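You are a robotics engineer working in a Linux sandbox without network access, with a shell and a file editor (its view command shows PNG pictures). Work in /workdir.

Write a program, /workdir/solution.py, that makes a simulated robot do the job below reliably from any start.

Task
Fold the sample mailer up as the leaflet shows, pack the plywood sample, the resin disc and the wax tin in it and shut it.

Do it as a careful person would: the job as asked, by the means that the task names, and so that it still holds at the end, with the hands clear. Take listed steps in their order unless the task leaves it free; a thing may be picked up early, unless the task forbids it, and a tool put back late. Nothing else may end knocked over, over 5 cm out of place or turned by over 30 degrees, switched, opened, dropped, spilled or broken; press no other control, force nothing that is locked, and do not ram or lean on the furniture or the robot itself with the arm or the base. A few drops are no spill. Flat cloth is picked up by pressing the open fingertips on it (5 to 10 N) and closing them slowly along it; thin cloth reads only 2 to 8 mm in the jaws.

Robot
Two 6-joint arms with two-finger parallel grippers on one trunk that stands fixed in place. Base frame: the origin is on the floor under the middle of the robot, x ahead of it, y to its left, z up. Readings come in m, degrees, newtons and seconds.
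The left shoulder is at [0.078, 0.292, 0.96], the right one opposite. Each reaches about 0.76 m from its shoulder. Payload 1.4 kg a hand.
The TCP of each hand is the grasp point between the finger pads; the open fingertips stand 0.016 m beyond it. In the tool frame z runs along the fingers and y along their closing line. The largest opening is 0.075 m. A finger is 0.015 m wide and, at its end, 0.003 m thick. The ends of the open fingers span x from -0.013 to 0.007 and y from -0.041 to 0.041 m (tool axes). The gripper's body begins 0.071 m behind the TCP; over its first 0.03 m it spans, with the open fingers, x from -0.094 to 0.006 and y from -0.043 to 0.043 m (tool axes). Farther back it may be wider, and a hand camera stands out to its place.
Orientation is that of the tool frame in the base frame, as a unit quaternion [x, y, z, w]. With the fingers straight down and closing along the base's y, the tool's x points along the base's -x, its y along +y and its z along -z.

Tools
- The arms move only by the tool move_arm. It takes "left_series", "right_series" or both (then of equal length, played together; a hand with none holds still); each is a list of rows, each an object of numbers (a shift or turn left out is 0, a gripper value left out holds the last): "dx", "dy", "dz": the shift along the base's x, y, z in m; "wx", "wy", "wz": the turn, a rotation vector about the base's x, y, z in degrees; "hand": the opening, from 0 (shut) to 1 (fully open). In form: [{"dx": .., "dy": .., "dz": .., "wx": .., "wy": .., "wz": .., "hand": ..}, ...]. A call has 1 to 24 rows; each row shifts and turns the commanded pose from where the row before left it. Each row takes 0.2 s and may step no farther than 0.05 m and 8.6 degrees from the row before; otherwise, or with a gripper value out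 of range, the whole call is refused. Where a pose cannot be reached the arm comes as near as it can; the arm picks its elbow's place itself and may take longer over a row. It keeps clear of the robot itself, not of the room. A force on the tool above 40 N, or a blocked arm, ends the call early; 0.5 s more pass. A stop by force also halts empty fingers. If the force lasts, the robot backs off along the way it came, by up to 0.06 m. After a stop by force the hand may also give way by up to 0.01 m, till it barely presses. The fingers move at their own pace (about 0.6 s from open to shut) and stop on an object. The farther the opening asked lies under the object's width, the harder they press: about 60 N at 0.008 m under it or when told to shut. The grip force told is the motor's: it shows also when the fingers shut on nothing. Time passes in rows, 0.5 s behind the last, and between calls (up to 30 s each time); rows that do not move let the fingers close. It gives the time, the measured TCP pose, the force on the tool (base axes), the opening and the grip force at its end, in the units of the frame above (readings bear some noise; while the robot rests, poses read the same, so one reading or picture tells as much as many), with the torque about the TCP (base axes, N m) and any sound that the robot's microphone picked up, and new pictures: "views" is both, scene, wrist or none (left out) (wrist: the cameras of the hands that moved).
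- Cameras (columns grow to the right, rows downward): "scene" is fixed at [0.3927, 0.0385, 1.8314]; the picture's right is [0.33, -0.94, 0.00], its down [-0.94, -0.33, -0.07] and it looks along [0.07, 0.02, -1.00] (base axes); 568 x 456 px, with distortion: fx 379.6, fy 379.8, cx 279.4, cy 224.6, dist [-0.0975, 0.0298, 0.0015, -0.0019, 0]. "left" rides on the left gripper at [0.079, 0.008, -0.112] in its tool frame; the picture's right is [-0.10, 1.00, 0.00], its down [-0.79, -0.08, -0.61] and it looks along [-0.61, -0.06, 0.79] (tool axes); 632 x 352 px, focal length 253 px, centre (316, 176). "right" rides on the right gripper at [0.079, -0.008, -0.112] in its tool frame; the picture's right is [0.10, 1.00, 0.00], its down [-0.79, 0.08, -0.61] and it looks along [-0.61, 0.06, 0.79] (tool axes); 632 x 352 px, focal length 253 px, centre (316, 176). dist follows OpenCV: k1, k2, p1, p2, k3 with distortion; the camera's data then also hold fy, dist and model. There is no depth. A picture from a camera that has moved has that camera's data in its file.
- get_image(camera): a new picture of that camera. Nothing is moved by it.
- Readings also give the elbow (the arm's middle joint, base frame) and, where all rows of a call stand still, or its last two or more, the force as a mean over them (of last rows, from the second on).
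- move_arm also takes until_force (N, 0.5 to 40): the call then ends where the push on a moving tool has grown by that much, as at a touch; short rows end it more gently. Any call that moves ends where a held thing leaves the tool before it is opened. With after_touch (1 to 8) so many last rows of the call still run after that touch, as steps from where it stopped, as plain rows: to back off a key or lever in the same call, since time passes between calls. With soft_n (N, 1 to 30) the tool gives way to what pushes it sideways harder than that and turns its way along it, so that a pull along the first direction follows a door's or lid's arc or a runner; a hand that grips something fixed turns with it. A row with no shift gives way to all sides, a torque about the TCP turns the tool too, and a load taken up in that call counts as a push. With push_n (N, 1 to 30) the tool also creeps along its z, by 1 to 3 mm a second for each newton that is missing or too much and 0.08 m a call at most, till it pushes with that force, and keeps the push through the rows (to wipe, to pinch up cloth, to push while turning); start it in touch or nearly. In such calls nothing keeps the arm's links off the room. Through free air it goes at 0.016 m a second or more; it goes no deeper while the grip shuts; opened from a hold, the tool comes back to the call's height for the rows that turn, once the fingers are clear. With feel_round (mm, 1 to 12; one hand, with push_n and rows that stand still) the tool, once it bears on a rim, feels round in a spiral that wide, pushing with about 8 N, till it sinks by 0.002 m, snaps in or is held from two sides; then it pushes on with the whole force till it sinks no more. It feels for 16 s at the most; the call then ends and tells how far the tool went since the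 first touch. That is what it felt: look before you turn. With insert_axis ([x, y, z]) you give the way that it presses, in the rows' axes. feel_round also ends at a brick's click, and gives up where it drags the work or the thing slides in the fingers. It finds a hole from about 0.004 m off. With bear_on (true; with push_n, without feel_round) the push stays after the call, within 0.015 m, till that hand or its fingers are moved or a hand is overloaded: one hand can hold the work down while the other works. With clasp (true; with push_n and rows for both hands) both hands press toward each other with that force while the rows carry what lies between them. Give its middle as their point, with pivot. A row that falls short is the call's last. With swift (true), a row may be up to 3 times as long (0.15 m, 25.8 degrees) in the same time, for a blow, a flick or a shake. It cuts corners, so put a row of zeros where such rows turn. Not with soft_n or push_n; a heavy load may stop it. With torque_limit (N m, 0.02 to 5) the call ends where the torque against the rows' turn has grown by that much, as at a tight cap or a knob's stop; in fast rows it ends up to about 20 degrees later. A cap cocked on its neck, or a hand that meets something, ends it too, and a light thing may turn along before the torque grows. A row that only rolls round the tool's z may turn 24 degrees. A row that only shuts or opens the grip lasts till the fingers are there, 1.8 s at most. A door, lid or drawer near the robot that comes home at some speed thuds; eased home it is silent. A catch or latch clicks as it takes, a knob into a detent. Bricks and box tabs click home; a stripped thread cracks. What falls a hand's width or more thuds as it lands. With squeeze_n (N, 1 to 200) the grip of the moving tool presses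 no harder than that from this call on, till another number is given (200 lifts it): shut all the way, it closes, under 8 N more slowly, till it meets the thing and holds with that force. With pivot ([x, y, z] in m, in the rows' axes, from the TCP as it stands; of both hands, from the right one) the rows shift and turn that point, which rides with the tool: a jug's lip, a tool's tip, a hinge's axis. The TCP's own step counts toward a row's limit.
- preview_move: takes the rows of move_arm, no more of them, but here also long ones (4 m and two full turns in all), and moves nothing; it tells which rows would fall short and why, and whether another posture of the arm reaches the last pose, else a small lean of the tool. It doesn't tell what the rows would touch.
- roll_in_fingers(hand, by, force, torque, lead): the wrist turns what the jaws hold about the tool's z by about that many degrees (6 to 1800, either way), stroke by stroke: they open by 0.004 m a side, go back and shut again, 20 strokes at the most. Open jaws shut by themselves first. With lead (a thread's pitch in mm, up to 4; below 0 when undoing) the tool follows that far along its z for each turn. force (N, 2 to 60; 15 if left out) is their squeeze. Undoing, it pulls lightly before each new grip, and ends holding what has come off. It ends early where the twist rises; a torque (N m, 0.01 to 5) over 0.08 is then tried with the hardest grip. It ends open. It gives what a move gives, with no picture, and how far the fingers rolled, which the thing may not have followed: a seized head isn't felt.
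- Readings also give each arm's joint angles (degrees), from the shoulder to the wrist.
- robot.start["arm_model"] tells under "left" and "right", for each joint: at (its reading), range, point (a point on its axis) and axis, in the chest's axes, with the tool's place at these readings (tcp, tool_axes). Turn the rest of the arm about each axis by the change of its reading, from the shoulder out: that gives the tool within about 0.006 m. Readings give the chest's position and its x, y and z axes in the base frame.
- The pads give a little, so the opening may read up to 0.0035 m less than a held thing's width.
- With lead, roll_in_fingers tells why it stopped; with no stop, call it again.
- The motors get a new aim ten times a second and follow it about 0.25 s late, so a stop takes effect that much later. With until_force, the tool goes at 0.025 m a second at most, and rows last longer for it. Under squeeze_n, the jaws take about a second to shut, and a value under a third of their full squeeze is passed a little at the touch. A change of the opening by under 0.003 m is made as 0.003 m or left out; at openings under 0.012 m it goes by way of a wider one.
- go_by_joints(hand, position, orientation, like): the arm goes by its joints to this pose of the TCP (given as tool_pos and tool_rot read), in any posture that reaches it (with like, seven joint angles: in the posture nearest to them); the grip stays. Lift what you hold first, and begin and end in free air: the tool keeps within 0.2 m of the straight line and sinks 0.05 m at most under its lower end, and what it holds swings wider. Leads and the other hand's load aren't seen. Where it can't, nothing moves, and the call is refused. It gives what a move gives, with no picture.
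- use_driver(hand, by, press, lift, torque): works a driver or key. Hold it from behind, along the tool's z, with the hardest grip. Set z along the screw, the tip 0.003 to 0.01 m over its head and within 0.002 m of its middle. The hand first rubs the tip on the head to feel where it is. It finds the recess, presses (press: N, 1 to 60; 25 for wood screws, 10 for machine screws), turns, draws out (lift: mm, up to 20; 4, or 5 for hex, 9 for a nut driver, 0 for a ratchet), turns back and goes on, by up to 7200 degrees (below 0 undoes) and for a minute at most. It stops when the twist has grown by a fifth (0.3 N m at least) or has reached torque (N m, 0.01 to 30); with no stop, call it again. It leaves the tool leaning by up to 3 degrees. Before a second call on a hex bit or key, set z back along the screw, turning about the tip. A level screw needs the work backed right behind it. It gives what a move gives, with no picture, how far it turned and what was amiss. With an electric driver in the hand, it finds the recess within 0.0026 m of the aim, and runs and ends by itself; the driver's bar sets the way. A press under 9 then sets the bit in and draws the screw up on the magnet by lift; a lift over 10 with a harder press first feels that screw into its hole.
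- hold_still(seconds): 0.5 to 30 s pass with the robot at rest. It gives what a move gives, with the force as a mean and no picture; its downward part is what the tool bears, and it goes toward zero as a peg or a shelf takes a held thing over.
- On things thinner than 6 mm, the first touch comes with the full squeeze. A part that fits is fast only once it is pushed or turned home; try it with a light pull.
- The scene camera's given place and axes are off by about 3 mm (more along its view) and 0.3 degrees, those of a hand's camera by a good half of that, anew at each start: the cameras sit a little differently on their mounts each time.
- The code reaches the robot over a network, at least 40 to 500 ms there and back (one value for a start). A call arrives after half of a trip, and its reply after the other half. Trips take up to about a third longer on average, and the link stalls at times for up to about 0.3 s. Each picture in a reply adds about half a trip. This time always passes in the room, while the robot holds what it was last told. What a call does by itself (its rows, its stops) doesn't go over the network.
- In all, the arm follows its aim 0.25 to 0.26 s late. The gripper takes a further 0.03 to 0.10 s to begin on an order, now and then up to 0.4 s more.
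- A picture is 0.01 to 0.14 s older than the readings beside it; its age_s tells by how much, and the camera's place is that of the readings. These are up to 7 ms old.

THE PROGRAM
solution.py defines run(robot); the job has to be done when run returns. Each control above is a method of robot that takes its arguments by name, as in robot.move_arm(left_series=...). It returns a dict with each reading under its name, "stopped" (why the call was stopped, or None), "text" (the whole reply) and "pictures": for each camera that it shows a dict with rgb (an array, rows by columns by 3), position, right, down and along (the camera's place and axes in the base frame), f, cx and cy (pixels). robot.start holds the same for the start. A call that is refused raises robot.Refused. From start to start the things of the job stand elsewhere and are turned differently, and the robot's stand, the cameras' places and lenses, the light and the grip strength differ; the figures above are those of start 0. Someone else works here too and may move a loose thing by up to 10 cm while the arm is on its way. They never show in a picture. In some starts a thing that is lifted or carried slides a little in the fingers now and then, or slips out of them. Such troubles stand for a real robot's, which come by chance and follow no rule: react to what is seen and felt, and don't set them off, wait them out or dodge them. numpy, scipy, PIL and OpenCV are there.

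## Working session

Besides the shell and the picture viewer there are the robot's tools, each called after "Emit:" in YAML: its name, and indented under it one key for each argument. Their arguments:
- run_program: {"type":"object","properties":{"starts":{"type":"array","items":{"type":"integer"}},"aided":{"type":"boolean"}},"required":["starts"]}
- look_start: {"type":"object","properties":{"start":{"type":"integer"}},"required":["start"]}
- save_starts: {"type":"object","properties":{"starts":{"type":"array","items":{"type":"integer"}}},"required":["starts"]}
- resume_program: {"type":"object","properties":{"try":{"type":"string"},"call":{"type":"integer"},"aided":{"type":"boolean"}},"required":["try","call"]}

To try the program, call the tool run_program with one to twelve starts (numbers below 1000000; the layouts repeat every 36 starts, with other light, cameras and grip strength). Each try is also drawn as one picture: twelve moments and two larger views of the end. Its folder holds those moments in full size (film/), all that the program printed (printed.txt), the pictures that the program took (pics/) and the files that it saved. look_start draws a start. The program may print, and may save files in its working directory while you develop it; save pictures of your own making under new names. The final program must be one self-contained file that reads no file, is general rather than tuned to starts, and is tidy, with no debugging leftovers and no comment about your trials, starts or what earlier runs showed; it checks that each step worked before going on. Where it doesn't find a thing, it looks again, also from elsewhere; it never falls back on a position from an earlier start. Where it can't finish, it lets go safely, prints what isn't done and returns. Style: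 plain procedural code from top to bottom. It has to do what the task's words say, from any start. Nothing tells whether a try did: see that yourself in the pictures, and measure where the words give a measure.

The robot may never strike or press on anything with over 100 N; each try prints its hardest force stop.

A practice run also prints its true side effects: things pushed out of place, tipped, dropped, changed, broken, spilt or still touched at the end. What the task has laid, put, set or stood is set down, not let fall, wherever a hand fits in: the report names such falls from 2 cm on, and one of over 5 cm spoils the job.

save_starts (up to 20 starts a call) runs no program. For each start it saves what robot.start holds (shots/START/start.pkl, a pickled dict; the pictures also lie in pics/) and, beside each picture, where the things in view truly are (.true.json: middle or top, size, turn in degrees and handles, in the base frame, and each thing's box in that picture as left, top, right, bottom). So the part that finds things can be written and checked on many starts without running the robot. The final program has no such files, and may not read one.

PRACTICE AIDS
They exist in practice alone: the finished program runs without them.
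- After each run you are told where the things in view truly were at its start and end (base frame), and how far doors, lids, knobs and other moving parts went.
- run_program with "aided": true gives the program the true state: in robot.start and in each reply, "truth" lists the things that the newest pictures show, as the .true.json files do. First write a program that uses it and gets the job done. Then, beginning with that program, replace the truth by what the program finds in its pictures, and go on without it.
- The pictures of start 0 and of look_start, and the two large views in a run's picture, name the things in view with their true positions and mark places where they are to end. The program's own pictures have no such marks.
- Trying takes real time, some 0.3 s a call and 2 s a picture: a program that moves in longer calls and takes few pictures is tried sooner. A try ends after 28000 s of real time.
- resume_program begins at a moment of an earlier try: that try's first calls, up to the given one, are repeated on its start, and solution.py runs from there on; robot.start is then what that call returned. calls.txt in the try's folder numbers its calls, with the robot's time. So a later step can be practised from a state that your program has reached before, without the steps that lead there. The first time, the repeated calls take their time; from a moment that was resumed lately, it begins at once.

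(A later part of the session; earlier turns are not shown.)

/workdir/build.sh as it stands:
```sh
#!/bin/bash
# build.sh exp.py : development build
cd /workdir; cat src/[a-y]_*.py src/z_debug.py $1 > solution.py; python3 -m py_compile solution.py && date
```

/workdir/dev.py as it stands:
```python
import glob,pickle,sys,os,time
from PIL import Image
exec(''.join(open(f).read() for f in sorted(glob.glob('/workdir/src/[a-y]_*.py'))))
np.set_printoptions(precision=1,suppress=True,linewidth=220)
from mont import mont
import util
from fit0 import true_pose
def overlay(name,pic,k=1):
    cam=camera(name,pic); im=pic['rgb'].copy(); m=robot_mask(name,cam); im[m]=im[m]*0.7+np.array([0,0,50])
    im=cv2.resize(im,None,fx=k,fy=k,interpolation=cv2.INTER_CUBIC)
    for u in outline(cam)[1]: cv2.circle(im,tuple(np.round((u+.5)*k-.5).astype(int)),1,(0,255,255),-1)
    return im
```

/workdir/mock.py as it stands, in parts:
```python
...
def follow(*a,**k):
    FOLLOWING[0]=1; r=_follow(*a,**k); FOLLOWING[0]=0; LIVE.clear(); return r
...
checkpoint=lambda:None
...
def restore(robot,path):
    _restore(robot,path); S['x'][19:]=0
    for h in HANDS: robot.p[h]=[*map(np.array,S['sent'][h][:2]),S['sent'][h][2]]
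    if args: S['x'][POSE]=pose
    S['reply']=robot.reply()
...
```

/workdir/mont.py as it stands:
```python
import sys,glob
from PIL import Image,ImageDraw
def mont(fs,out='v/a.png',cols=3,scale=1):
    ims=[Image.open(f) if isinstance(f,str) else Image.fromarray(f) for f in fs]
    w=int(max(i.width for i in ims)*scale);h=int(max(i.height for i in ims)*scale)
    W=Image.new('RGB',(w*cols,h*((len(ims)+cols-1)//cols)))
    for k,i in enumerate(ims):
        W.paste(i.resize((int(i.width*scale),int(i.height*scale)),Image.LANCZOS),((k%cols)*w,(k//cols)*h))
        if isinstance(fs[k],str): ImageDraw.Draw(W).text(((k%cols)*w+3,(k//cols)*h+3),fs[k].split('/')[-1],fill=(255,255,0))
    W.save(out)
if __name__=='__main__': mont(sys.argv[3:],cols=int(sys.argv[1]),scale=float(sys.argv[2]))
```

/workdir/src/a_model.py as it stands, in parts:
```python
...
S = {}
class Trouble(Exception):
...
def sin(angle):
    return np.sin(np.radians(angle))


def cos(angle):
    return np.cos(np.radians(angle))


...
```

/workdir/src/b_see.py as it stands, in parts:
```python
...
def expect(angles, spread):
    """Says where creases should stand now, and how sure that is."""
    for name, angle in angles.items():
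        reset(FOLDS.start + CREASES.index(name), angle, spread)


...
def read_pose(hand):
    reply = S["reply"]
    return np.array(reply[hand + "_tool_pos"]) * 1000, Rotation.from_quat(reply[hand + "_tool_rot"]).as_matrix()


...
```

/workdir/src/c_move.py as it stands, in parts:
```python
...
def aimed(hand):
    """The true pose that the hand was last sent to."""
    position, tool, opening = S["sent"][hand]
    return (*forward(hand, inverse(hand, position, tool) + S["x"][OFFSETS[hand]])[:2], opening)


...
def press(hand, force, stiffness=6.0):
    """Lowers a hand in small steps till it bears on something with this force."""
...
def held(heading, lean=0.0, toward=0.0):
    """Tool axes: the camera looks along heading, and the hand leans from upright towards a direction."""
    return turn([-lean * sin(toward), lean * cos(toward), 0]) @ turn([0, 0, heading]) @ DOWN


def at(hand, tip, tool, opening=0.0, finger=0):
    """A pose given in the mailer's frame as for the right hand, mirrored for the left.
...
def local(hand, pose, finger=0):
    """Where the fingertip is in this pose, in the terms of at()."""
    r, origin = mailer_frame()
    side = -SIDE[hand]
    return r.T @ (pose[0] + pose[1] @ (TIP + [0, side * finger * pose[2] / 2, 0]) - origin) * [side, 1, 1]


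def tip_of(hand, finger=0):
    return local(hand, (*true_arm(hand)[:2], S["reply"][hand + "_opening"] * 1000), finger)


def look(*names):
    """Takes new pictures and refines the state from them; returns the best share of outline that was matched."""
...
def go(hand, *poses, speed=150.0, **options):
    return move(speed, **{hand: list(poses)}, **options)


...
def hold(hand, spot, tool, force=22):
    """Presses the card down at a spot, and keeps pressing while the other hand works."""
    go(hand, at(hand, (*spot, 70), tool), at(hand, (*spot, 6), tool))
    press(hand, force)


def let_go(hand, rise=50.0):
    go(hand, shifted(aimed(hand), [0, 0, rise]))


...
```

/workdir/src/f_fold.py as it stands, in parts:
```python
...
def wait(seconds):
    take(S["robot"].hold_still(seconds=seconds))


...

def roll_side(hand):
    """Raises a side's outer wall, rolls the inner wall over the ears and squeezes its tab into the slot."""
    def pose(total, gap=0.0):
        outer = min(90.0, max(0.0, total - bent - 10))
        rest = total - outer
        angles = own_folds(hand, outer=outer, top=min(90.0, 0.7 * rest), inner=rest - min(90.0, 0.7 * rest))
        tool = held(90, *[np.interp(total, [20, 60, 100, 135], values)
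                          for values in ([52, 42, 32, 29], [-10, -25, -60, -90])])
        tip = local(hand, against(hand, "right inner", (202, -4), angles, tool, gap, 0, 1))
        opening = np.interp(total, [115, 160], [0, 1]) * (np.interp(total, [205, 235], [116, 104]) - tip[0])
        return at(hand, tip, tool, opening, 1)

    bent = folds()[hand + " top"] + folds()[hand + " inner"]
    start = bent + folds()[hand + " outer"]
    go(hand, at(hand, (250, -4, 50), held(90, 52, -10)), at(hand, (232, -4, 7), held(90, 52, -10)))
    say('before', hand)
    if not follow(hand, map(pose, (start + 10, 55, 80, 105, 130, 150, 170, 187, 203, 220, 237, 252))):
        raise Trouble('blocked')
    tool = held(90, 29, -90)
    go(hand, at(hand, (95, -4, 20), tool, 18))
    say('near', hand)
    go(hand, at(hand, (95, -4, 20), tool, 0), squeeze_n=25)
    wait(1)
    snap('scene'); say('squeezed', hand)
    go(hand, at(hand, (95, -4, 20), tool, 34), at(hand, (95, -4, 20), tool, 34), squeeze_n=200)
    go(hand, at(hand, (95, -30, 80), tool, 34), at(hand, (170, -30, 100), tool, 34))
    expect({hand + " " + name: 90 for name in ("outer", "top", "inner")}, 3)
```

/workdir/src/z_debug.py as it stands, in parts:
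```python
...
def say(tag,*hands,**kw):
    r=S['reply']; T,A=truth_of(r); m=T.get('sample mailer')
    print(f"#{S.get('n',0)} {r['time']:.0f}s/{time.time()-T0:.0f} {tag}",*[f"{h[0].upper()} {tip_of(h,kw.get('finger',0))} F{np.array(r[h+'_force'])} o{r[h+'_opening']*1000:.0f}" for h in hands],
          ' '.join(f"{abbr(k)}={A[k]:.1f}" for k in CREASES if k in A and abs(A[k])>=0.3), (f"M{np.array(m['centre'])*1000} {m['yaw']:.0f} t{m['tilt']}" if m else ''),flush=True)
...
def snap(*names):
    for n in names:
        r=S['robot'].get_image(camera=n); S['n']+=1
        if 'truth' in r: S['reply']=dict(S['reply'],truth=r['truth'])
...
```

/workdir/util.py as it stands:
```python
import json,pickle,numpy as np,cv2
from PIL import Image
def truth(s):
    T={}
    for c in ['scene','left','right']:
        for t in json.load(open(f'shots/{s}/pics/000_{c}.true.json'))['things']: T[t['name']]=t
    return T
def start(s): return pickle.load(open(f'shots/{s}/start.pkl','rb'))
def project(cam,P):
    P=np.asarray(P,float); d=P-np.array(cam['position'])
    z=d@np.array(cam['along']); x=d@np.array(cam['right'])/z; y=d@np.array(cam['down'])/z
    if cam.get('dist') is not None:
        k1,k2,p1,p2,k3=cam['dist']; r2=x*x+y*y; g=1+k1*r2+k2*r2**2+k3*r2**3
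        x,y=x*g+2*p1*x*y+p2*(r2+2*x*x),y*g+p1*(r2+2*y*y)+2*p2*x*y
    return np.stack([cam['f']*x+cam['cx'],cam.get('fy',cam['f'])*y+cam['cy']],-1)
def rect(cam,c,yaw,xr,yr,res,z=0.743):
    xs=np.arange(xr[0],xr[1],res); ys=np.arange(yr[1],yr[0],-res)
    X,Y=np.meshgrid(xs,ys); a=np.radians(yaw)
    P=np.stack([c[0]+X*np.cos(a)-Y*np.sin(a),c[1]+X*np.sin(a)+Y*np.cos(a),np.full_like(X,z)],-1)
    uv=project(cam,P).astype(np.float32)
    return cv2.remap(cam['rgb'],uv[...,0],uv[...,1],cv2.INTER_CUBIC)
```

```bash
cd /workdir
python3 - <<'EOF'
s=open('/workdir/src/f_fold.py').read()
i=s.index('def roll_side(hand):')
s=s[:i]+'''def tilted(tilt):
    """Jaws across a side wall, the hand leaning to the front, clear of the lid, and outward by tilt."""
    forward_lean = np.interp(tilt, [0, 25, 50], [27, 22, 10])
    return held(90, np.hypot(tilt, forward_lean), -np.degrees(np.arctan2(forward_lean, tilt)))


def crease_side(hand):
    """Stands a side's inner wall up by a push on its edge, and bends it far back, so that it stays square."""
    def pad(x, z, tilt):
        return at(hand, (x, -22, z), tilted(tilt), 70, -1)

    go(hand, pad(227, 45, 6))
    look(hand)
    go(hand, pad(226, 5, 6))
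    press(hand, 10, 4)
    level = tip_of(hand, -1)[2]
    go(hand, pad(225, level, 6), pad(201, level, 6), speed=40)
    say(f'level {level:.1f}', hand, finger=-1)
    go(hand, pad(194, 27 + level, 6), pad(185, 39 + level, 10), pad(168, 47, 20), speed=250)
    snap('scene'); say('up', hand, finger=-1)
    go(hand, pad(149, 48, 28), pad(129, 43, 32), pad(113, 31, 35), pad(107, 20, 35))
    wait(3)
    snap('scene'); say('over', hand, finger=-1)
    go(hand, pad(125, 36, 35), pad(150, 48, 28), pad(180, 45, 10))
    expect({hand + " top": 82, hand + " inner": 3, hand + " outer": 2}, 6)


def raise_side(hand):
    """Lifts the outer wall by the standing inner wall, so that it stays off the table."""
    def grip(outer, opening=0.0):
        tilt = -0.35 * outer
        tip = 98.2 + 58 * cos(outer) + 36 * sin(tilt), -15, 1.3 + 58 * sin(outer) + 36 * cos(tilt)
        return at(hand, tip, tilted(tilt), opening)

    go(hand, grip(0, 44))
    go(hand, grip(0), squeeze_n=30)
    say('gripped', hand)
    go(hand, *map(grip, (15, 30, 45, 60, 75, 85)))
    wait(2)
    snap('scene'); say('raised', hand)
    go(hand, *map(grip, (65, 48)))
    go(hand, grip(48, 50), squeeze_n=200)
    go(hand, at(hand, (135, -15, 125), tilted(0), 46), at(hand, (190, -15, 120), tilted(25), 46))
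    expect({hand + " outer": 42, hand + " top": 66, hand + " inner": 0}, 8)


def roll_side(hand):
    """Takes the side's top between the jaws, rolls it over the ears and squeezes the tab into its slot."""
    def jaws(x, z, tilt, opening):
        return at(hand, (x, -6, z), tilted(tilt), opening, -1)

    go(hand, jaws(205, 50, 48, 46), jaws(170, 40, 48, 46), jaws(152, 26, 48, 46))
    snap('scene'); say('before', hand, finger=-1)
    if not follow(hand, [jaws(*values) for values in (
            (137, 28, 46, 46), (118, 40, 35, 46), (101, 44, 20, 46), (102, 38, 2, 44), (103, 28, 0, 36),
            (103, 22, 0, 24))]):
        raise Trouble('blocked')
    go(hand, at(hand, (95, -6, 21), tilted(0), 24))
    go(hand, at(hand, (95, -6, 21), tilted(0), 0), squeeze_n=45)
    wait(1)
    snap('scene'); say('squeezed', hand)
    go(hand, at(hand, (95, -6, 21), tilted(0), 12), squeeze_n=200)
    snap('scene'); say('eased', hand)
    checkpoint()
    go(hand, at(hand, (95, -6, 21), tilted(0), 34))
    snap('scene'); say('open', hand)
    go(hand, at(hand, (95, -30, 80), tilted(0), 34), at(hand, (170, -30, 100), tilted(0), 34))
    expect({hand + " " + name: 90 for name in ("outer", "top", "inner")}, 3)
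'''
open('/workdir/src/f_fold.py','w').write(s)
EOF
cat > exp.py <<'EOF'


def experiment(robot):
    restore(robot,'/workdir/runs/039_start15/state_219.pkl'); S['talk']=1
    a,b='left','right'
    S['sent'][a]=(*read_pose(a),0.0)
    let_go(a,70)
    hold(a,(20,-2),held(90,31,-65),25)
    say('hold',a)
    crease_side(b)
    snap('scene'); say('free',b); checkpoint()
    raise_side(b)
    snap('scene'); say('free',b); checkpoint()
    roll_side(b)
    snap('scene','right'); say('free',b); checkpoint()
EOF
./build.sh exp.py; python3 mock.py -p | tail -40; python3 mock.py 325 0 -90 | tail; python3 mock.py 412 0 -90 | tail
```

```text
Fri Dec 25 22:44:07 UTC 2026
  WARN ['experiment:902', 'crease_side:779'] {'r right inner/finger': -1}
  WARN ['experiment:904', 'raise_side:798'] {'r right inner/finger': -1}
  WARN ['experiment:904', 'raise_side:800'] {'hands yawmotor-yawmotor': -25, 'r j4': 9}
  WARN ['experiment:904', 'raise_side:803'] {'hands yawmotor-yawmotor': -10}
  WARN ['experiment:904', 'raise_side:804'] {'hands yawmotor-yawmotor': 18}
  WARN ['experiment:906', 'roll_side:814'] {'r right inner/finger': -1}
  WARN ['roll_side:816', 'follow:630'] {'r right outer/finger': 3, 'r right inner/finger': -1}
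  WARN ['roll_side:816', 'follow:630'] {'r right outer/finger': 0, 'r right top/finger': -1, 'r right inner/finger': -1}
  WARN ['roll_side:816', 'follow:630'] {'r right inner/finger': -1}
  WARN ['roll_side:816', 'follow:630'] {'r right inner/finger': -1, 'hands yawmotor-yawmotor': 22}
  WARN ['roll_side:816', 'follow:630'] {'r right inner/finger': -1, 'hands yawmotor-yawmotor': 16}
  WARN ['roll_side:816', 'follow:630'] {'r right inner/finger': -1, 'r right inner/body': 0, 'hands yawmotor-yawmotor': 21}
  WARN ['experiment:906', 'roll_side:820'] {'r right inner/finger': -1, 'r right inner/body': -1, 'hands yawmotor-yawmotor': 25}
  WARN ['experiment:906', 'roll_side:821'] {'r right front ear/finger': -1, 'r right inner/finger': 2, 'r right inner/body': -1, 'hands yawmotor-yawmotor': 25}
  WARN ['experiment:906', 'roll_side:824'] {'r right front ear/finger': 1, 'r right inner/finger': -1, 'r right inner/body': -1, 'hands yawmotor-yawmotor': 25}
  WARN ['experiment:906', 'roll_side:827'] {'r right outer/finger': 3, 'r right inner/finger': -1, 'r right inner/body': -1, 'hands yawmotor-yawmotor': 25}
  WARN ['experiment:906', 'roll_side:829'] {'r right inner/finger': -1}
mock ok, sim time 46
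  WARN ['experiment:904', 'raise_side:804'] {'hands yawmotor-yawmotor': 7}
  WARN ['roll_side:816', 'follow:630'] {'hands yawmotor-yawmotor': 10}
  WARN ['roll_side:816', 'follow:630'] {'hands yawmotor-yawmotor': 3}
  WARN ['roll_side:816', 'follow:630'] {'hands yawmotor-yawmotor': 7}
  WARN ['experiment:906', 'roll_side:820'] {'hands yawmotor-yawmotor': 11}
  WARN ['experiment:906', 'roll_side:821'] {'hands yawmotor-yawmotor': 11}
  WARN ['experiment:906', 'roll_side:824'] {'hands yawmotor-yawmotor': 11}
  WARN ['experiment:906', 'roll_side:827'] {'hands yawmotor-yawmotor': 11}
  WARN ['experiment:906', 'roll_side:829'] {'hands yawmotor-yawmotor': 18, 'r chest cam': 18}
mock ok, sim time 47
  WARN ['experiment:904', 'raise_side:803'] {'hands yawmotor-yawmotor': -6}
  WARN ['experiment:904', 'raise_side:804'] {'hands yawmotor-yawmotor': 22}
  WARN ['roll_side:816', 'follow:630'] {'hands yawmotor-yawmotor': 24}
  WARN ['roll_side:816', 'follow:630'] {'hands yawmotor-yawmotor': 18}
  WARN ['roll_side:816', 'follow:630'] {'hands yawmotor-yawmotor': 22}
  WARN ['experiment:906', 'roll_side:820'] {'hands yawmotor-yawmotor': 26}
  WARN ['experiment:906', 'roll_side:821'] {'hands yawmotor-yawmotor': 26}
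  WARN ['experiment:906', 'roll_side:824'] {'hands yawmotor-yawmotor': 26}
  WARN ['experiment:906', 'roll_side:827'] {'hands yawmotor-yawmotor': 26}
mock ok, sim time 47
```

```bash
cd /workdir && sed -i 's/hold(a,(20,-2),held(90,31,-65),25)/hold(a,(52,-2),held(90,33,-55),25)/' exp.py && ./build.sh exp.py; python3 mock.py -p | grep -v "{'r right inner/finger': -1}"; echo; python3 mock.py 325 0 -90 | tail; python3 mock.py 412 0 -90 | tail
```

```text
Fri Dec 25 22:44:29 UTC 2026
  WARN ['experiment:900', 'hold:616'] {'l left front ear/finger': -1, 'l left wing/body': -1}
  WARN ['hold:617', 'press:517'] {'l left front ear/finger': -1, 'l left wing/body': -1}
  WARN ['hold:617', 'press:517'] {'l left front ear/finger': -1, 'l left wing/body': -1}
  WARN ['hold:617', 'press:517'] {'l left front ear/finger': -1, 'l left wing/body': -1}
  WARN ['experiment:904', 'raise_side:800'] {'hands yawmotor-yawmotor': -10, 'r j4': 9}
  WARN ['roll_side:816', 'follow:630'] {'r right outer/finger': 3, 'r right inner/finger': -1}
  WARN ['roll_side:816', 'follow:630'] {'r right outer/finger': 0, 'r right top/finger': -1, 'r right inner/finger': -1}
  WARN ['roll_side:816', 'follow:630'] {'r right inner/finger': -1, 'r right inner/body': 0}
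  WARN ['experiment:906', 'roll_side:820'] {'r right inner/finger': -1, 'r right inner/body': -1}
  WARN ['experiment:906', 'roll_side:821'] {'r right front ear/finger': -1, 'r right inner/finger': 2, 'r right inner/body': -1}
  WARN ['experiment:906', 'roll_side:824'] {'r right front ear/finger': 1, 'r right inner/finger': -1, 'r right inner/body': -1}
  WARN ['experiment:906', 'roll_side:827'] {'r right outer/finger': 3, 'r right inner/finger': -1, 'r right inner/body': -1}
mock ok, sim time 46

  WARN ['experiment:902', 'crease_side:774'] {'r chest cam': 28}
  WARN ['experiment:902', 'crease_side:776'] {'r chest cam': 28}
  WARN ['experiment:902', 'crease_side:781'] {'r chest cam': 28}
  WARN ['experiment:902', 'crease_side:786'] {'r chest cam': 29}
  WARN ['experiment:904', 'raise_side:797'] {'r chest cam': 31}
  WARN ['experiment:904', 'raise_side:800'] {'hands yawmotor-yawmotor': -25}
  WARN ['experiment:904', 'raise_side:803'] {'hands yawmotor-yawmotor': 17}
  WARN ['experiment:906', 'roll_side:829'] {'r chest cam': 18}
mock ok, sim time 47
  WARN ['experiment:904', 'raise_side:800'] {'hands yawmotor-yawmotor': -13}
mock ok, sim time 46
```

```bash
cd /workdir && sed -i 's/hold(a,(52,-2),held(90,33,-55),25)/hold(a,(48,-2),held(90,31,-65),25)/' exp.py && sed -i 's/tilt = -0.35 \* outer/tilt = -0.1 * outer/; s/(15, 30, 45, 60, 75, 85)/(15, 30, 45, 60, 76)/; s/map(grip, (65, 48))/map(grip, (60, 45))/; s/grip(48, 50)/grip(45, 50)/' src/f_fold.py && ./build.sh exp.py; python3 mock.py -p | grep -v "{'r right inner/finger': -1}"; echo; python3 mock.py 325 0 -90 | tail; python3 mock.py 412 0 -90 | tail
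```

```text
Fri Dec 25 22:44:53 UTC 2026
  WARN ['experiment:904', 'raise_side:800'] {'r right inner/finger': 1}
  WARN ['roll_side:816', 'follow:630'] {'r right outer/finger': 3, 'r right inner/finger': -1}
  WARN ['roll_side:816', 'follow:630'] {'r right outer/finger': 0, 'r right top/finger': -1, 'r right inner/finger': -1}
  WARN ['roll_side:816', 'follow:630'] {'r right inner/finger': -1, 'r right inner/body': 0}
  WARN ['experiment:906', 'roll_side:820'] {'r right inner/finger': -1, 'r right inner/body': -1}
  WARN ['experiment:906', 'roll_side:821'] {'r right front ear/finger': -1, 'r right inner/finger': 2, 'r right inner/body': -1}
  WARN ['experiment:906', 'roll_side:824'] {'r right front ear/finger': 1, 'r right inner/finger': -1, 'r right inner/body': -1}
  WARN ['experiment:906', 'roll_side:827'] {'r right outer/finger': 3, 'r right inner/finger': -1, 'r right inner/body': -1}
mock ok, sim time 46

  WARN ['experiment:902', 'crease_side:774'] {'r chest cam': 28}
  WARN ['experiment:902', 'crease_side:776'] {'r chest cam': 28}
  WARN ['experiment:902', 'crease_side:781'] {'r chest cam': 28}
  WARN ['experiment:902', 'crease_side:786'] {'r chest cam': 29}
  WARN ['experiment:904', 'raise_side:797'] {'r chest cam': 31}
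  WARN ['experiment:906', 'roll_side:829'] {'r chest cam': 18}
mock ok, sim time 47
mock ok, sim time 46
```

Emit:
resume_program:
  try: "039_start15"
  call: 219
  aided: true

```text
start 15: the program crashed; ended at 331 s after 40 calls; force stops 0; side effects: sample box is still touched; sample box right side is still touched; sample box right inner is still touched; picture: runs/044_start15/film.png
truly, at the start (base frame, m): sample mailer middle [0.393, 0.075, 0.741], turned -89.0 degrees; plywood sample middle [0.452, -0.227, 0.749], turned -45.0 degrees; sample mailer inside top [0.397, 0.075, 0.743], turned -89.0 degrees; resin disc middle [0.531, -0.104, 0.748], turned 92.0 degrees; wax tin middle [0.273, 0.337, 0.749], turned 83.0 degrees; sample mailer right front ear middle [0.32, -0.041, 0.741], turned to -0.0 degrees (shut 90.0, open 0.0); sample mailer left front ear middle [0.318, 0.189, 0.741], turned to -0.0 degrees (shut 90.0, open 0.0); sample mailer left outer wall middle [0.392, 0.202, 0.741], turned to -0.0 degrees (shut 90.0, open 0.0); sample mailer right outer wall middle [0.394, -0.053, 0.741], turned to -0.0 degrees (shut 90.0, open 0.0); sample mailer right wall top middle [0.395, -0.085, 0.741], turned to -0.0 degrees (shut 90.0, open 0.0); sample mailer left wall top middle [0.392, 0.235, 0.741], turned to -0.0 degrees (shut 90.0, open 0.0); sample mailer right inner wall middle [0.395, -0.116, 0.741], turned to -0.0 degrees (shut 90.0, open 0.0); sample mailer front wall middle [0.318, 0.074, 0.741], turned to 0.0 degrees (shut 90.0, open 0.0); sample mailer left inner wall middle [0.391, 0.266, 0.741], turned to -0.0 degrees (shut 90.0, open 0.0); sample mailer left back ear middle [0.466, 0.191, 0.741], turned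 to 0.0 degrees (shut 90.0, open 0.0); sample mailer back wall middle [0.469, 0.076, 0.741], turned to -0.0 degrees (shut 90.0, open 0.0)
truly, at the end (base frame, m): sample mailer middle [0.4, 0.086, 0.741], turned -91.0 degrees; plywood sample middle [0.452, -0.227, 0.749], turned -45.0 degrees; resin disc middle [0.531, -0.104, 0.748], turned 92.0 degrees; wax tin middle [0.273, 0.337, 0.749], turned 83.0 degrees; sample mailer right inner wall middle [0.399, 0.018, 0.793], turned to 90.3 degrees (shut 90.0, open 0.0); sample mailer right wall top middle [0.399, -0.008, 0.803], turned to 24.4 degrees (shut 90.0, open 0.0); sample mailer left front ear middle [0.376, 0.182, 0.769], turned to 87.6 degrees (shut 90.0, open 0.0); sample mailer right front ear middle [0.358, 0.011, 0.769], turned to 166.8 degrees (shut 90.0, open 0.0); sample mailer right outer wall middle [0.399, -0.011, 0.771], turned to 92.0 degrees (shut 90.0, open 0.0); sample mailer left back ear middle [0.434, 0.183, 0.772], turned to 83.0 degrees (shut 90.0, open 0.0); sample mailer right back ear middle [0.431, -0.006, 0.772], turned to 100.2 degrees (shut 90.0, open 0.0); sample mailer front wall middle [0.354, 0.087, 0.77], turned to 91.0 degrees (shut 90.0, open 0.0); sample mailer left outer wall middle [0.402, 0.214, 0.742], turned to 0.2 degrees (shut 90.0, open 0.0); sample mailer back wall middle [0.452, 0.086, 0.77], turned to 79.5 degrees (shut 90.0, open 0.0); sample mailer right lid wing middle [0.465, -0.023, 0.842], turned to 0.1 degrees (shut 90.0, open 0.0); sample mailer left wall top middle [0.403, 0.246, 0.742], turned to 0.0 degrees (shut 90.0, open 0.0)
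truly, parts that move: sample mailer right front ear turns from 90 (shut) to 0 (open) degrees: -0 at the start, -0 to 166.8 on the way, 166.8 at the end; sample mailer left front ear turns from 90 (shut) to 0 (open) degrees: -0 at the start, -0 to 87.6 on the way, 87.6 at the end; sample mailer left outer wall turns from 90 (shut) to 0 (open) degrees: -0 at the start, -0 to 0.2 on the way, 0.2 at the end; sample mailer right outer wall turns from 90 (shut) to 0 (open) degrees: -0 at the start, -0 to 92 on the way, 92 at the end; sample mailer right wall top turns from 90 (shut) to 0 (open) degrees: -0 at the start, -0 to 154.4 on the way, 24.4 at the end; sample mailer left wall top turns from 90 (shut) to 0 (open) degrees: -0 at the start, -0 to -0 on the way, 0 at the end; sample mailer right inner wall turns from 90 (shut) to 0 (open) degrees: -0 at the start, -1.7 to 91.7 on the way, 90.3 at the end; sample mailer front wall turns from 90 (shut) to 0 (open) degrees: 0 at the start, 0 to 91 on the way, 91 at the end
21.8  46. ] F[ 1.2 -0.5 -0.6] o70 front=81.4 back=79.1 LFE=87.6 LBE=83.0 RFE=92.6 RBE=87.4 RO=8.0 RT=43.9 RI=16.7 M[398.  88. 741.] -90 t0
#238 307s/42 over R [110.5 -20.9  18.8] F[-2.1 -3.7  1.5] o70 front=81.3 back=77.5 LFE=87.6 LBE=83.0 RFE=96.7 RBE=96.0 RT=154.4 RI=11.7 M[398.  88. 741.] -91 t0
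#240 309s/47 free R [146.1 -22.4  52.8] F[-0.5  0.5 -1.8] o70 front=81.3 back=77.4 LFE=87.6 LBE=83.0 RFE=92.7 RBE=87.5 RT=88.7 RI=5.8 M[398.  88. 741.] -91 t0
   checkpoint 240
#242 313s/55 gripped R [158.1 -14.2  39. ] F[-2.2 -1.9  0.8] o2 front=81.3 back=77.4 LFE=87.6 LBE=83.0 RFE=92.7 RBE=87.4 RT=87.1 RI=3.2 M[399.  87. 741.] -91 t0
#245 318s/67 raised R [114.7 -12.5  94.4] F[ 1.5 -4.3 -0.1] o2 front=81.2 back=77.4 LFE=87.6 LBE=83.0 RFE=92.7 RBE=87.4 RO=69.5 RT=31.2 RI=-1.7 M[400.  87. 741.] -91 t0
#249 322s/78 free R [190.2 -14.8 120.7] F[4.6 1.3 0. ] o46 front=81.2 back=77.4 lid=1.3 LFE=87.6 LBE=83.0 LW=26.7 RT=56.8 RI=2.6 M[400.  87. 741.] -91 t0
   checkpoint 249
#251 325s/84 before R [151.2  -5.5  26.9] F[-3.1 -1.8  2.6] o46 front=81.2 back=77.4 LFE=87.6 LBE=83.0 RFE=92.7 RBE=87.4 RO=38.2 RT=97.6 RI=6.1 M[400.  86. 741.] -91 t0
#253 326s/87 miss [-0.4 -0.4  0.2] lead [0. 0. 0.] R [120.5  -7.5  44.3] F[-1.3 -2.1  0.8] o46 front=81.2 back=77.4 LFE=87.6 LBE=83.0 RFE=92.7 RBE=87.4 RO=50.4 RT=103.8 RI=6.3 M[400.  86. 741.] -91 t0
#255 327s/91 miss [-0.9  2.3  1. ] lead [-0.3 -0.3  0.1] R [101.5  -7.1  51.9] F[ 3.5  0.  -1.5] o46 front=81.5 back=77.9 LFE=87.6 LBE=83.0 RFE=109.6 RBE=116.1 RO=64.0 RT=100.1 RI=7.1 M[400.  86. 741.] -91 t0
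#257 329s/95 miss [ 0.4  6.1 -1.5] lead [-1.   1.5  1. ] R [85.9 -8.  53. ] F[-4.2 -9.1  7.2] o46 front=86.6 back=86.2 LFE=87.6 LBE=83.0 RFE=151.4 RBE=157.4 RO=81.9 RT=90.0 RI=13.0 M[400.  86. 741.] -91 t0
#259 330s/99 miss [  0.5  -0.5 -10.7] lead [-0.7  6.4 -0.2] R [79.8 -6.6 49.4] F[-7.1 -7.3 22.3] o43 front=91.0 back=79.5 LFE=87.6 LBE=83.0 RFE=166.7 RBE=100.1 RO=92.0 RT=23.4 RI=91.3 M[400.  86. 741.] -91 t0
Traceback (most recent call last):
  File "solution.py", line 879, in run
    try: experiment(robot)
         ~~~~~~~~~~^^^^^^^
  File "solution.py", line 906, in experiment
    roll_side(b)
    ~~~~~~~~~^^^
  File "solution.py", line 819, in roll_side
    raise Trouble('blocked')
<run_path>.Trouble: blocked
```

```bash
cd /workdir && head -8 runs/044_start15/printed.txt | cut -c1-220; python3 - <<'EOF'
s=open('/workdir/src/f_fold.py').read()
a=s.index("    go(hand, jaws(205, 50, 48, 46)"); b=s.index("        raise Trouble('blocked')")
s=s[:a]+'''    go(hand, jaws(205, 52, 52, 54), jaws(170, 40, 52, 54), jaws(152, 28, 52, 54))
    snap('scene'); say('before', hand, finger=-1)
    if not follow(hand, [jaws(*values) for values in (
            (133, 34, 52, 54), (115, 44, 52, 54), (100, 48, 50, 54), (99, 48, 38, 54), (100, 44, 20, 52), (102, 38, 2, 46),
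            (103, 28, 0, 36), (103, 22, 0, 24))]):
'''+s[b:]
open('/workdir/src/f_fold.py','w').write(s)
EOF
cat > exp.py <<'EOF'


def experiment(robot):
    restore(robot,'/workdir/runs/044_start15/state_249.pkl'); S['talk']=1
    a,b='left','right'
    roll_side(b)
    snap('scene','right'); say('free',b); checkpoint()
EOF
./build.sh exp.py; python3 mock.py  | tail; python3 mock.py 325 0 -90 | tail; python3 mock.py 412 0 -90 | tail
```

```text
#225 292s/12 hold L [48.9 -4.4  3.1] F[-10.9   7.9  30.6] o0 front=81.4 back=79.1 LFE=87.6 LBE=83.0 LW=26.7 RFE=92.7 RT=11.5 RI=3.3 M[397.  89. 741.] -90 t0
#233 300s/26 level 1.6 R [214.9 -20.7   4.7] F[-1.8 -6.9  3.3] o70 front=81.4 back=79.1 LFE=87.6 LBE=83.0 RFE=92.6 RBE=87.4 RT=12.2 RI=4.1 M[398.  88. 741.] -90 t0
#235 301s/31 up R [175.7 -21.8  46. ] F[ 1.2 -0.5 -0.6] o70 front=81.4 back=79.1 LFE=87.6 LBE=83.0 RFE=92.6 RBE=87.4 RO=8.0 RT=43.9 RI=16.7 M[398.  88. 741.] -90 t0
#238 307s/42 over R [110.5 -20.9  18.8] F[-2.1 -3.7  1.5] o70 front=81.3 back=77.5 LFE=87.6 LBE=83.0 RFE=96.7 RBE=96.0 RT=154.4 RI=11.7 M[398.  88. 741.] -91 t0
#240 309s/47 free R [146.1 -22.4  52.8] F[-0.5  0.5 -1.8] o70 front=81.3 back=77.4 LFE=87.6 LBE=83.0 RFE=92.7 RBE=87.5 RT=88.7 RI=5.8 M[398.  88. 741.] -91 t0
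   checkpoint 240
#242 313s/55 gripped R [158.1 -14.2  39. ] F[-2.2 -1.9  0.8] o2 front=81.3 back=77.4 LFE=87.6 LBE=83.0 RFE=92.7 RBE=87.4 RT=87.1 RI=3.2 M[399.  87. 741.] -91 t0
#245 318s/67 raised R [114.7 -12.5  94.4] F[ 1.5 -4.3 -0.1] o2 front=81.2 back=77.4 LFE=87.6 LBE=83.0 RFE=92.7 RBE=87.4 RO=69.5 RT=31.2 RI=-1.7 M[400.  87. 741.] -91 t0
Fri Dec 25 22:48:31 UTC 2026
mock ok, sim time 20
  WARN ['experiment:898', 'roll_side:829'] {'r chest cam': 18}
mock ok, sim time 20
mock ok, sim time 20
```

Emit:
resume_program:
  try: "044_start15"
  call: 249
  aided: true

```text
start 15: the program ran to its end; ended at 347 s after 29 calls; force stops 0; side effects: sample box is still touched; picture: runs/045_start15/film.png
truly, at the start (base frame, m): sample mailer middle [0.393, 0.075, 0.741], turned -89.0 degrees; plywood sample middle [0.452, -0.227, 0.749], turned -45.0 degrees; sample mailer inside top [0.397, 0.075, 0.743], turned -89.0 degrees; resin disc middle [0.531, -0.104, 0.748], turned 92.0 degrees; wax tin middle [0.273, 0.337, 0.749], turned 83.0 degrees; sample mailer right front ear middle [0.32, -0.041, 0.741], turned to -0.0 degrees (shut 90.0, open 0.0); sample mailer left front ear middle [0.318, 0.189, 0.741], turned to -0.0 degrees (shut 90.0, open 0.0); sample mailer left outer wall middle [0.392, 0.202, 0.741], turned to -0.0 degrees (shut 90.0, open 0.0); sample mailer right outer wall middle [0.394, -0.053, 0.741], turned to -0.0 degrees (shut 90.0, open 0.0); sample mailer right wall top middle [0.395, -0.085, 0.741], turned to -0.0 degrees (shut 90.0, open 0.0); sample mailer left wall top middle [0.392, 0.235, 0.741], turned to -0.0 degrees (shut 90.0, open 0.0); sample mailer right inner wall middle [0.395, -0.116, 0.741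], turned to -0.0 degrees (shut 90.0, open 0.0); sample mailer front wall middle [0.318, 0.074, 0.741], turned to 0.0 degrees (shut 90.0, open 0.0); sample mailer left inner wall middle [0.391, 0.266, 0.741], turned to -0.0 degrees (shut 90.0, open 0.0); sample mailer left back ear middle [0.466, 0.191, 0.741], turned to 0.0 degrees (shut 90.0, open 0.0); sample mailer back wall middle [0.469, 0.076, 0.741], turned to -0.0 degrees (shut 90.0, open 0.0)
truly, at the end (base frame, m): sample mailer middle [0.402, 0.085, 0.741], turned -91.0 degrees; plywood sample middle [0.452, -0.227, 0.749], turned -45.0 degrees; sample mailer inside top [0.406, 0.085, 0.743], turned -91.0 degrees; resin disc middle [0.531, -0.104, 0.748], turned 92.0 degrees; wax tin middle [0.273, 0.337, 0.749], turned 83.0 degrees; sample mailer left front ear middle [0.372, 0.182, 0.772], turned to 87.6 degrees (shut 90.0, open 0.0); sample mailer left back ear middle [0.435, 0.182, 0.772], turned to 83.0 degrees (shut 90.0, open 0.0); sample mailer front wall middle [0.351, 0.086, 0.77], turned to 81.1 degrees (shut 90.0, open 0.0); sample mailer left outer wall middle [0.404, 0.213, 0.742], turned to 0.2 degrees (shut 90.0, open 0.0); sample mailer back wall middle [0.454, 0.085, 0.77], turned to 78.6 degrees (shut 90.0, open 0.0); sample mailer right wall top middle [0.4, -0.01, 0.8], turned to 78.7 degrees (shut 90.0, open 0.0); sample mailer left wall top middle [0.404, 0.245, 0.742], turned to 0.0 degrees (shut 90.0, open 0.0); sample mailer right front ear middle [0.369, -0.009, 0.772], turned to 89.3 degrees (shut 90.0, open 0.0); sample mailer right outer wall middle [0.4, -0.013, 0.771], turned to 89.5 degrees (shut 90.0, open 0.0); sample mailer right inner wall middle [0.4, -0.006, 0.773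], turned to 100.4 degrees (shut 90.0, open 0.0); sample mailer left lid wing middle [0.46, 0.19, 0.844], turned to 26.7 degrees (shut 90.0, open 0.0)
truly, parts that move: sample mailer right front ear turns from 90 (shut) to 0 (open) degrees: -0 at the start, -0 to 96.7 on the way, 89.3 at the end; sample mailer left front ear turns from 90 (shut) to 0 (open) degrees: -0 at the start, -0 to 87.6 on the way, 87.6 at the end; sample mailer left outer wall turns from 90 (shut) to 0 (open) degrees: -0 at the start, -0 to 0.2 on the way, 0.2 at the end; sample mailer right outer wall turns from 90 (shut) to 0 (open) degrees: -0 at the start, -0 to 90.8 on the way, 89.5 at the end; sample mailer right wall top turns from 90 (shut) to 0 (open) degrees: -0 at the start, -0 to 154.4 on the way, 78.7 at the end; sample mailer left wall top turns from 90 (shut) to 0 (open) degrees: -0 at the start, -0 to -0 on the way, 0 at the end; sample mailer right inner wall turns from 90 (shut) to 0 (open) degrees: -0 at the start, -1.7 to 110.2 on the way, 100.4 at the end; sample mailer front wall turns from 90 (shut) to 0 (open) degrees: 0 at the start, 0 to 81.4 on the way, 81.1 at the end
325s/74 before R [151.6  -5.7  28.7] F[-2.9 -0.8  1.8] o54 front=81.2 back=77.4 LFE=87.6 LBE=83.0 RFE=92.7 RBE=87.4 RO=37.9 RT=89.0 RI=5.9 M[400.  86. 741.] -91 t0
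#253 326s/77 miss [ 0.5 -0.3  0.7] lead [0. 0. 0.] R [116.   -8.5  54.5] F[-3.1 -2.3  1.3] o54 front=81.2 back=77.4 LFE=87.6 LBE=83.0 RFE=92.7 RBE=87.4 RO=47.7 RT=91.7 RI=5.9 M[400.  86. 741.] -91 t0
#255 327s/80 miss [-0.8  1.7  2.1] lead [ 0.4 -0.2  0.5] R [100.2  -7.2  63. ] F[-1.  -2.1 -1.9] o54 front=81.2 back=77.4 LFE=87.6 LBE=83.0 RFE=92.7 RBE=87.4 RO=69.0 RT=75.8 RI=5.4 M[400.  86. 741.] -91 t0
#257 328s/84 miss [-1.   2.1  1.1] lead [-0.3  1.2  2.2] R [84.9 -6.9 67.3] F[ 4.4 -0.6 -4. ] o54 front=81.2 back=77.4 LFE=87.6 LBE=83.0 RFE=92.7 RBE=89.2 RO=89.0 RT=74.8 RI=5.4 M[400.  86. 741.] -91 t0
#259 330s/87 miss [-0.3  2.8 -0. ] lead [-1.1  2.8  3. ] R [80.8 -8.1 64.2] F[-1.4 -2.8 -2.3] o54 front=81.2 back=77.4 LFE=87.6 LBE=83.0 RFE=92.7 RBE=89.6 RO=89.2 RT=73.7 RI=5.4 M[400.  86. 741.] -91 t0
#261 331s/91 miss [ 0.4  1.3 -3.9] lead [-1.3  5.1  3. ] R [77.1 -8.2 56.5] F[-3.3 -3.8  3.5] o52 front=81.2 back=77.5 LFE=87.6 LBE=83.0 RFE=93.3 RBE=94.8 RO=90.8 RT=76.8 RI=14.0 M[400.  86. 741.] -91 t0
#263 333s/95 miss [-0.2 -0.7 -2. ] lead [-1.   6.1 -0.1] R [78.6 -5.9 40.7] F[-2.  -5.6  4.1] o46 front=81.2 back=77.8 LFE=87.6 LBE=83.0 RFE=92.7 RBE=96.0 RO=90.7 RT=80.1 RI=43.3 M[401.  86. 741.] -91 t0
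#265 334s/99 miss [-1.2 -1.2 -0.3] lead [-1.2  5.5 -1.7] R [84.  -4.7 28.4] F[1.  1.  2.6] o36 front=81.2 back=78.0 LFE=87.6 LBE=83.0 RFE=92.4 RBE=96.7 RO=90.7 RT=81.1 RI=64.3 M[401.  86. 741.] -91 t0
#267 336s/103 miss [-0.6 -0.6  0.8] lead [-2.1  4.5 -1.9] R [90.7 -5.3 21.2] F[-2.1 -3.2  2.4] o22 front=81.1 back=78.1 LFE=87.6 LBE=83.0 RFE=92.7 RBE=94.6 RO=90.6 RT=79.9 RI=84.5 M[401.  86. 741.] -91 t0
#271 341s/114 squeezed R [97.9 -4.4 20.9] F[-1.7 -2.9  0.5] o9 front=81.1 back=78.3 LFE=87.6 LBE=83.0 RFE=89.6 RBE=89.6 RO=90.1 RT=69.9 RI=110.2 M[401.  86. 741.] -91 t0
#273 343s/118 eased R [97.2 -4.6 21.5] F[-0.6 -2.1 -0.4] o12 front=81.1 back=78.4 LFE=87.6 LBE=83.0 RFE=89.7 RBE=89.4 RO=89.9 RT=74.9 RI=104.1 M[401.  86. 741.] -91 t0
   checkpoint 273
#275 344s/121 open R [95.9 -4.5 21.8] F[-1.8 -2.6  0.2] o34 front=81.1 back=78.4 LFE=87.6 LBE=83.0 RFE=89.3 RBE=89.3 RO=89.5 RT=77.9 RI=101.3 M[401.  86. 741.] -91 t0
#278 346s/127 free R [171.6 -29.2  99.4] F[ 1.3  1.2 -1. ] o34 front=81.1 back=78.6 LFE=87.6 LBE=83.0 LW=26.7 RFE=89.3 RO=89.5 RT=78.7 RI=100.5 M[402.  85. 741.] -91 t0
   checkpoint 278
```

```bash
cd /workdir
cat > exp.py <<'EOF'


def experiment(robot):
    restore(robot,'/workdir/runs/045_start15/state_278.pkl'); S['talk']=1
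    a,b='left','right'; T=tilted(0)
    def show(t): snap('scene'); say(t,b)
    for y in (0,):
        go(b,at(b,(93,y,85),T),at(b,(93,y,66),T)); show('above')
        for f in (8,15,22,29,35):
            press(b,f); show(f'press {f}')
        let_go(b,20); show('off')
    go(b,at(b,(170,-30,100),T,34))
    snap('scene','right'); say('free',b); checkpoint()
EOF
./build.sh exp.py
```

```text
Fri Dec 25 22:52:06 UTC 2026
```

Emit:
resume_program:
  try: "045_start15"
  call: 278
  aided: true

```text
start 15: the program crashed; ended at 369 s after 25 calls; force stops 0; side effects: sample box is still touched; sample box left dust is still touched; sample box right inner is still touched; picture: runs/046_start15/film.png
truly, at the start (base frame, m): sample mailer middle [0.393, 0.075, 0.741], turned -89.0 degrees; plywood sample middle [0.452, -0.227, 0.749], turned -45.0 degrees; sample mailer inside top [0.397, 0.075, 0.743], turned -89.0 degrees; resin disc middle [0.531, -0.104, 0.748], turned 92.0 degrees; wax tin middle [0.273, 0.337, 0.749], turned 83.0 degrees; sample mailer right front ear middle [0.32, -0.041, 0.741], turned to -0.0 degrees (shut 90.0, open 0.0); sample mailer left front ear middle [0.318, 0.189, 0.741], turned to -0.0 degrees (shut 90.0, open 0.0); sample mailer left outer wall middle [0.392, 0.202, 0.741], turned to -0.0 degrees (shut 90.0, open 0.0); sample mailer right outer wall middle [0.394, -0.053, 0.741], turned to -0.0 degrees (shut 90.0, open 0.0); sample mailer right wall top middle [0.395, -0.085, 0.741], turned to -0.0 degrees (shut 90.0, open 0.0); sample mailer left wall top middle [0.392, 0.235, 0.741], turned to -0.0 degrees (shut 90.0, open 0.0); sample mailer right inner wall middle [0.395, -0.116, 0.741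], turned to -0.0 degrees (shut 90.0, open 0.0); sample mailer front wall middle [0.318, 0.074, 0.741], turned to 0.0 degrees (shut 90.0, open 0.0); sample mailer left inner wall middle [0.391, 0.266, 0.741], turned to -0.0 degrees (shut 90.0, open 0.0); sample mailer left back ear middle [0.466, 0.191, 0.741], turned to 0.0 degrees (shut 90.0, open 0.0); sample mailer back wall middle [0.469, 0.076, 0.741], turned to -0.0 degrees (shut 90.0, open 0.0)
truly, at the end (base frame, m): sample mailer middle [0.403, 0.084, 0.741], turned -91.0 degrees; plywood sample middle [0.452, -0.227, 0.749], turned -45.0 degrees; resin disc middle [0.531, -0.104, 0.748], turned 92.0 degrees; wax tin middle [0.273, 0.337, 0.749], turned 83.0 degrees; sample mailer right wall top middle [0.401, -0.011, 0.8], turned to 80.9 degrees (shut 90.0, open 0.0); sample mailer right inner wall middle [0.401, -0.007, 0.772], turned to 98.3 degrees (shut 90.0, open 0.0); sample mailer right outer wall middle [0.401, -0.014, 0.771], turned to 89.6 degrees (shut 90.0, open 0.0); sample mailer right front ear middle [0.373, -0.01, 0.77], turned to 89.4 degrees (shut 90.0, open 0.0); sample mailer left front ear middle [0.377, 0.181, 0.77], turned to 87.6 degrees (shut 90.0, open 0.0); sample mailer right back ear middle [0.429, -0.011, 0.77], turned to 89.4 degrees (shut 90.0, open 0.0); sample mailer left back ear middle [0.433, 0.181, 0.77], turned to 83.0 degrees (shut 90.0, open 0.0); sample mailer front wall middle [0.355, 0.085, 0.77], turned to 87.9 degrees (shut 90.0, open 0.0); sample mailer left outer wall middle [0.405, 0.212, 0.742], turned to 0.2 degrees (shut 90.0, open 0.0); sample mailer back wall middle [0.451, 0.083, 0.771], turned to 86.8 degrees (shut 90.0, open 0.0); sample mailer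 right lid wing middle [0.453, -0.025, 0.844], turned to 0.1 degrees (shut 90.0, open 0.0); sample mailer left wall top middle [0.406, 0.244, 0.742], turned to 0.0 degrees (shut 90.0, open 0.0)
truly, parts that move: sample mailer right front ear turns from 90 (shut) to 0 (open) degrees: -0 at the start, -0 to 93.3 on the way, 89.4 at the end; sample mailer left front ear turns from 90 (shut) to 0 (open) degrees: -0 at the start, -0 to 87.6 on the way, 87.6 at the end; sample mailer left outer wall turns from 90 (shut) to 0 (open) degrees: -0 at the start, -0 to 0.2 on the way, 0.2 at the end; sample mailer right outer wall turns from 90 (shut) to 0 (open) degrees: -0 at the start, -0 to 90.8 on the way, 89.6 at the end; sample mailer right wall top turns from 90 (shut) to 0 (open) degrees: -0 at the start, -0 to 91.9 on the way, 80.9 at the end; sample mailer left wall top turns from 90 (shut) to 0 (open) degrees: -0 at the start, -0 to -0 on the way, 0 at the end; sample mailer right inner wall turns from 90 (shut) to 0 (open) degrees: -0 at the start, -0 to 110.2 on the way, 98.3 at the end; sample mailer front wall turns from 90 (shut) to 0 (open) degrees: 0 at the start, 0 to 87.9 on the way, 87.9 at the end
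#280 348s/57 above R [92.6  0.5 69.6] F[ 2.5  2.5 -0.1] o0 front=81.1 back=78.7 LFE=87.6 LBE=83.0 RFE=89.3 RBE=89.3 RO=89.5 RT=79.0 RI=100.2 M[402.  85. 741.] -91 t0
   !! 293 ['heard: click']
Traceback (most recent call last):
  File "solution.py", line 879, in run
    try: experiment(robot)
         ~~~~~~~~~~^^^^^^^
  File "solution.py", line 902, in experiment
    press(b,f); show(f'press {f}')
    ~~~~~^^^^^
  File "solution.py", line 519, in press
    raise Trouble(f"the {hand} hand finds nothing firm to press on")
<run_path>.Trouble: the right hand finds nothing firm to press on
```

```bash
cd /workdir && cat d8.py; python3 - <<'EOF'
exec(open('/workdir/dev.py').read())
import pickle
M=pickle.load(open('runs/046_start15/moves.pkl','rb'))
st=pickle.load(open('runs/045_start15/state_278.pkl','rb')); S.update(st)
for n,sent,r,x in M:
    S['reply']=r; S['x']=x; S['sent']=sent
    print(n, round(r['time'],1), 'aim',local('right',aimed('right')).round(1),'tip',tip_of('right').round(1),'F',r['right_force'], [l for l in r['text'].split('\n') if 'heard' in l])
EOF
```

```text
import pickle,sys,numpy as np
np.set_printoptions(precision=1,suppress=True,linewidth=200)
run,hand,a,b=sys.argv[1],sys.argv[2],int(sys.argv[3]),int(sys.argv[4])
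for n,sent,r,x in pickle.load(open(f'runs/{run}/moves.pkl','rb')):
    if a<=n<=b: print(n,round(r['time'],1),np.array(r[hand+'_tool_pos'])*1000,sent[hand][0],np.array(r[hand+'_force']),[l[:200] for l in r['text'].split('\n') if l and not l.startswith(('left_','right_','time','chest','stops so')) and 'joints allow' not in l])
279 348.1 aim [93.  0. 66.] tip [92.6  0.5 69.6] F [2.5, 2.5, -0.1] []
281 349.4 aim [93.   0.  64.7] tip [92.9 -0.3 66.4] F [0.1, -0.5, 1.7] []
282 350.2 aim [93.   0.  63.6] tip [93.4  0.  65.8] F [-1.5, -1.3, 0.9] []
283 351.3 aim [93.   0.  62.4] tip [92.7  0.7 64.3] F [1.1, 0.9, 1.2] []
284 352.2 aim [93.   0.  61.3] tip [92.4  0.4 62.5] F [-0.8, -2.1, 0.2] []
285 353.1 aim [93.  0. 60.] tip [93.3  0.5 61.9] F [0.7, 1.2, -0.4] []
286 353.9 aim [93.   0.  58.6] tip [93.5 -0.  61.1] F [1.3, 0.2, 1.6] []
287 354.8 aim [93.   0.  57.5] tip [93.  -0.1 59.4] F [-1.3, -1.5, 0.3] []
288 355.7 aim [93.   0.  56.2] tip [93.3  0.7 58. ] F [-1.3, -0.7, 0.5] []
289 356.6 aim [93.  0. 55.] tip [93.   0.9 56.7] F [-0.9, -0.7, 0.5] []
290 357.5 aim [93.   0.  53.7] tip [93.   1.1 54.9] F [-0.8, -0.2, 1.9] []
291 358.4 aim [93.   0.  52.7] tip [92.6  0.9 54.4] F [0.7, 0.2, 1.5] []
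292 359.3 aim [93.   0.  51.6] tip [92.7  1.2 53. ] F [0.0, 0.7, 2.2] []
293 360.2 aim [93.   0.  50.6] tip [92.5  1.7 51.2] F [-2.3, -1.6, 1.4] ['heard: click']
294 361.1 aim [93.   0.  49.5] tip [92.3  1.8 50.4] F [-0.2, 1.4, 2.2] []
295 362.0 aim [93.   0.  48.5] tip [91.8  1.8 49.6] F [-1.1, -0.8, 0.3] []
296 362.8 aim [93.   0.  47.3] tip [92.2  1.9 48.5] F [0.5, 0.8, 2.0] []
297 363.7 aim [93.   0.  46.3] tip [92.2  1.9 48.5] F [-0.1, 1.0, 2.2] []
298 364.7 aim [93.   0.  45.3] tip [91.8  1.8 48. ] F [-0.8, -0.1, 2.6] []
299 365.5 aim [93.   0.  44.3] tip [91.2  1.9 46.7] F [0.1, 1.2, 1.1] []
300 366.5 aim [93.   0.  43.1] tip [91.2  2.3 45.4] F [3.1, 4.2, 0.9] []
301 367.4 aim [93.   0.  41.9] tip [91.2  2.  44.8] F [2.1, 1.6, 1.8] []
302 368.3 aim [93.   0.  40.9] tip [90.7  2.2 43.3] F [0.1, -0.3, 1.5] []
303 369.2 aim [93.   0.  39.8] tip [90.7  2.2 43.3] F [1.0, 0.8, 2.4] []
```

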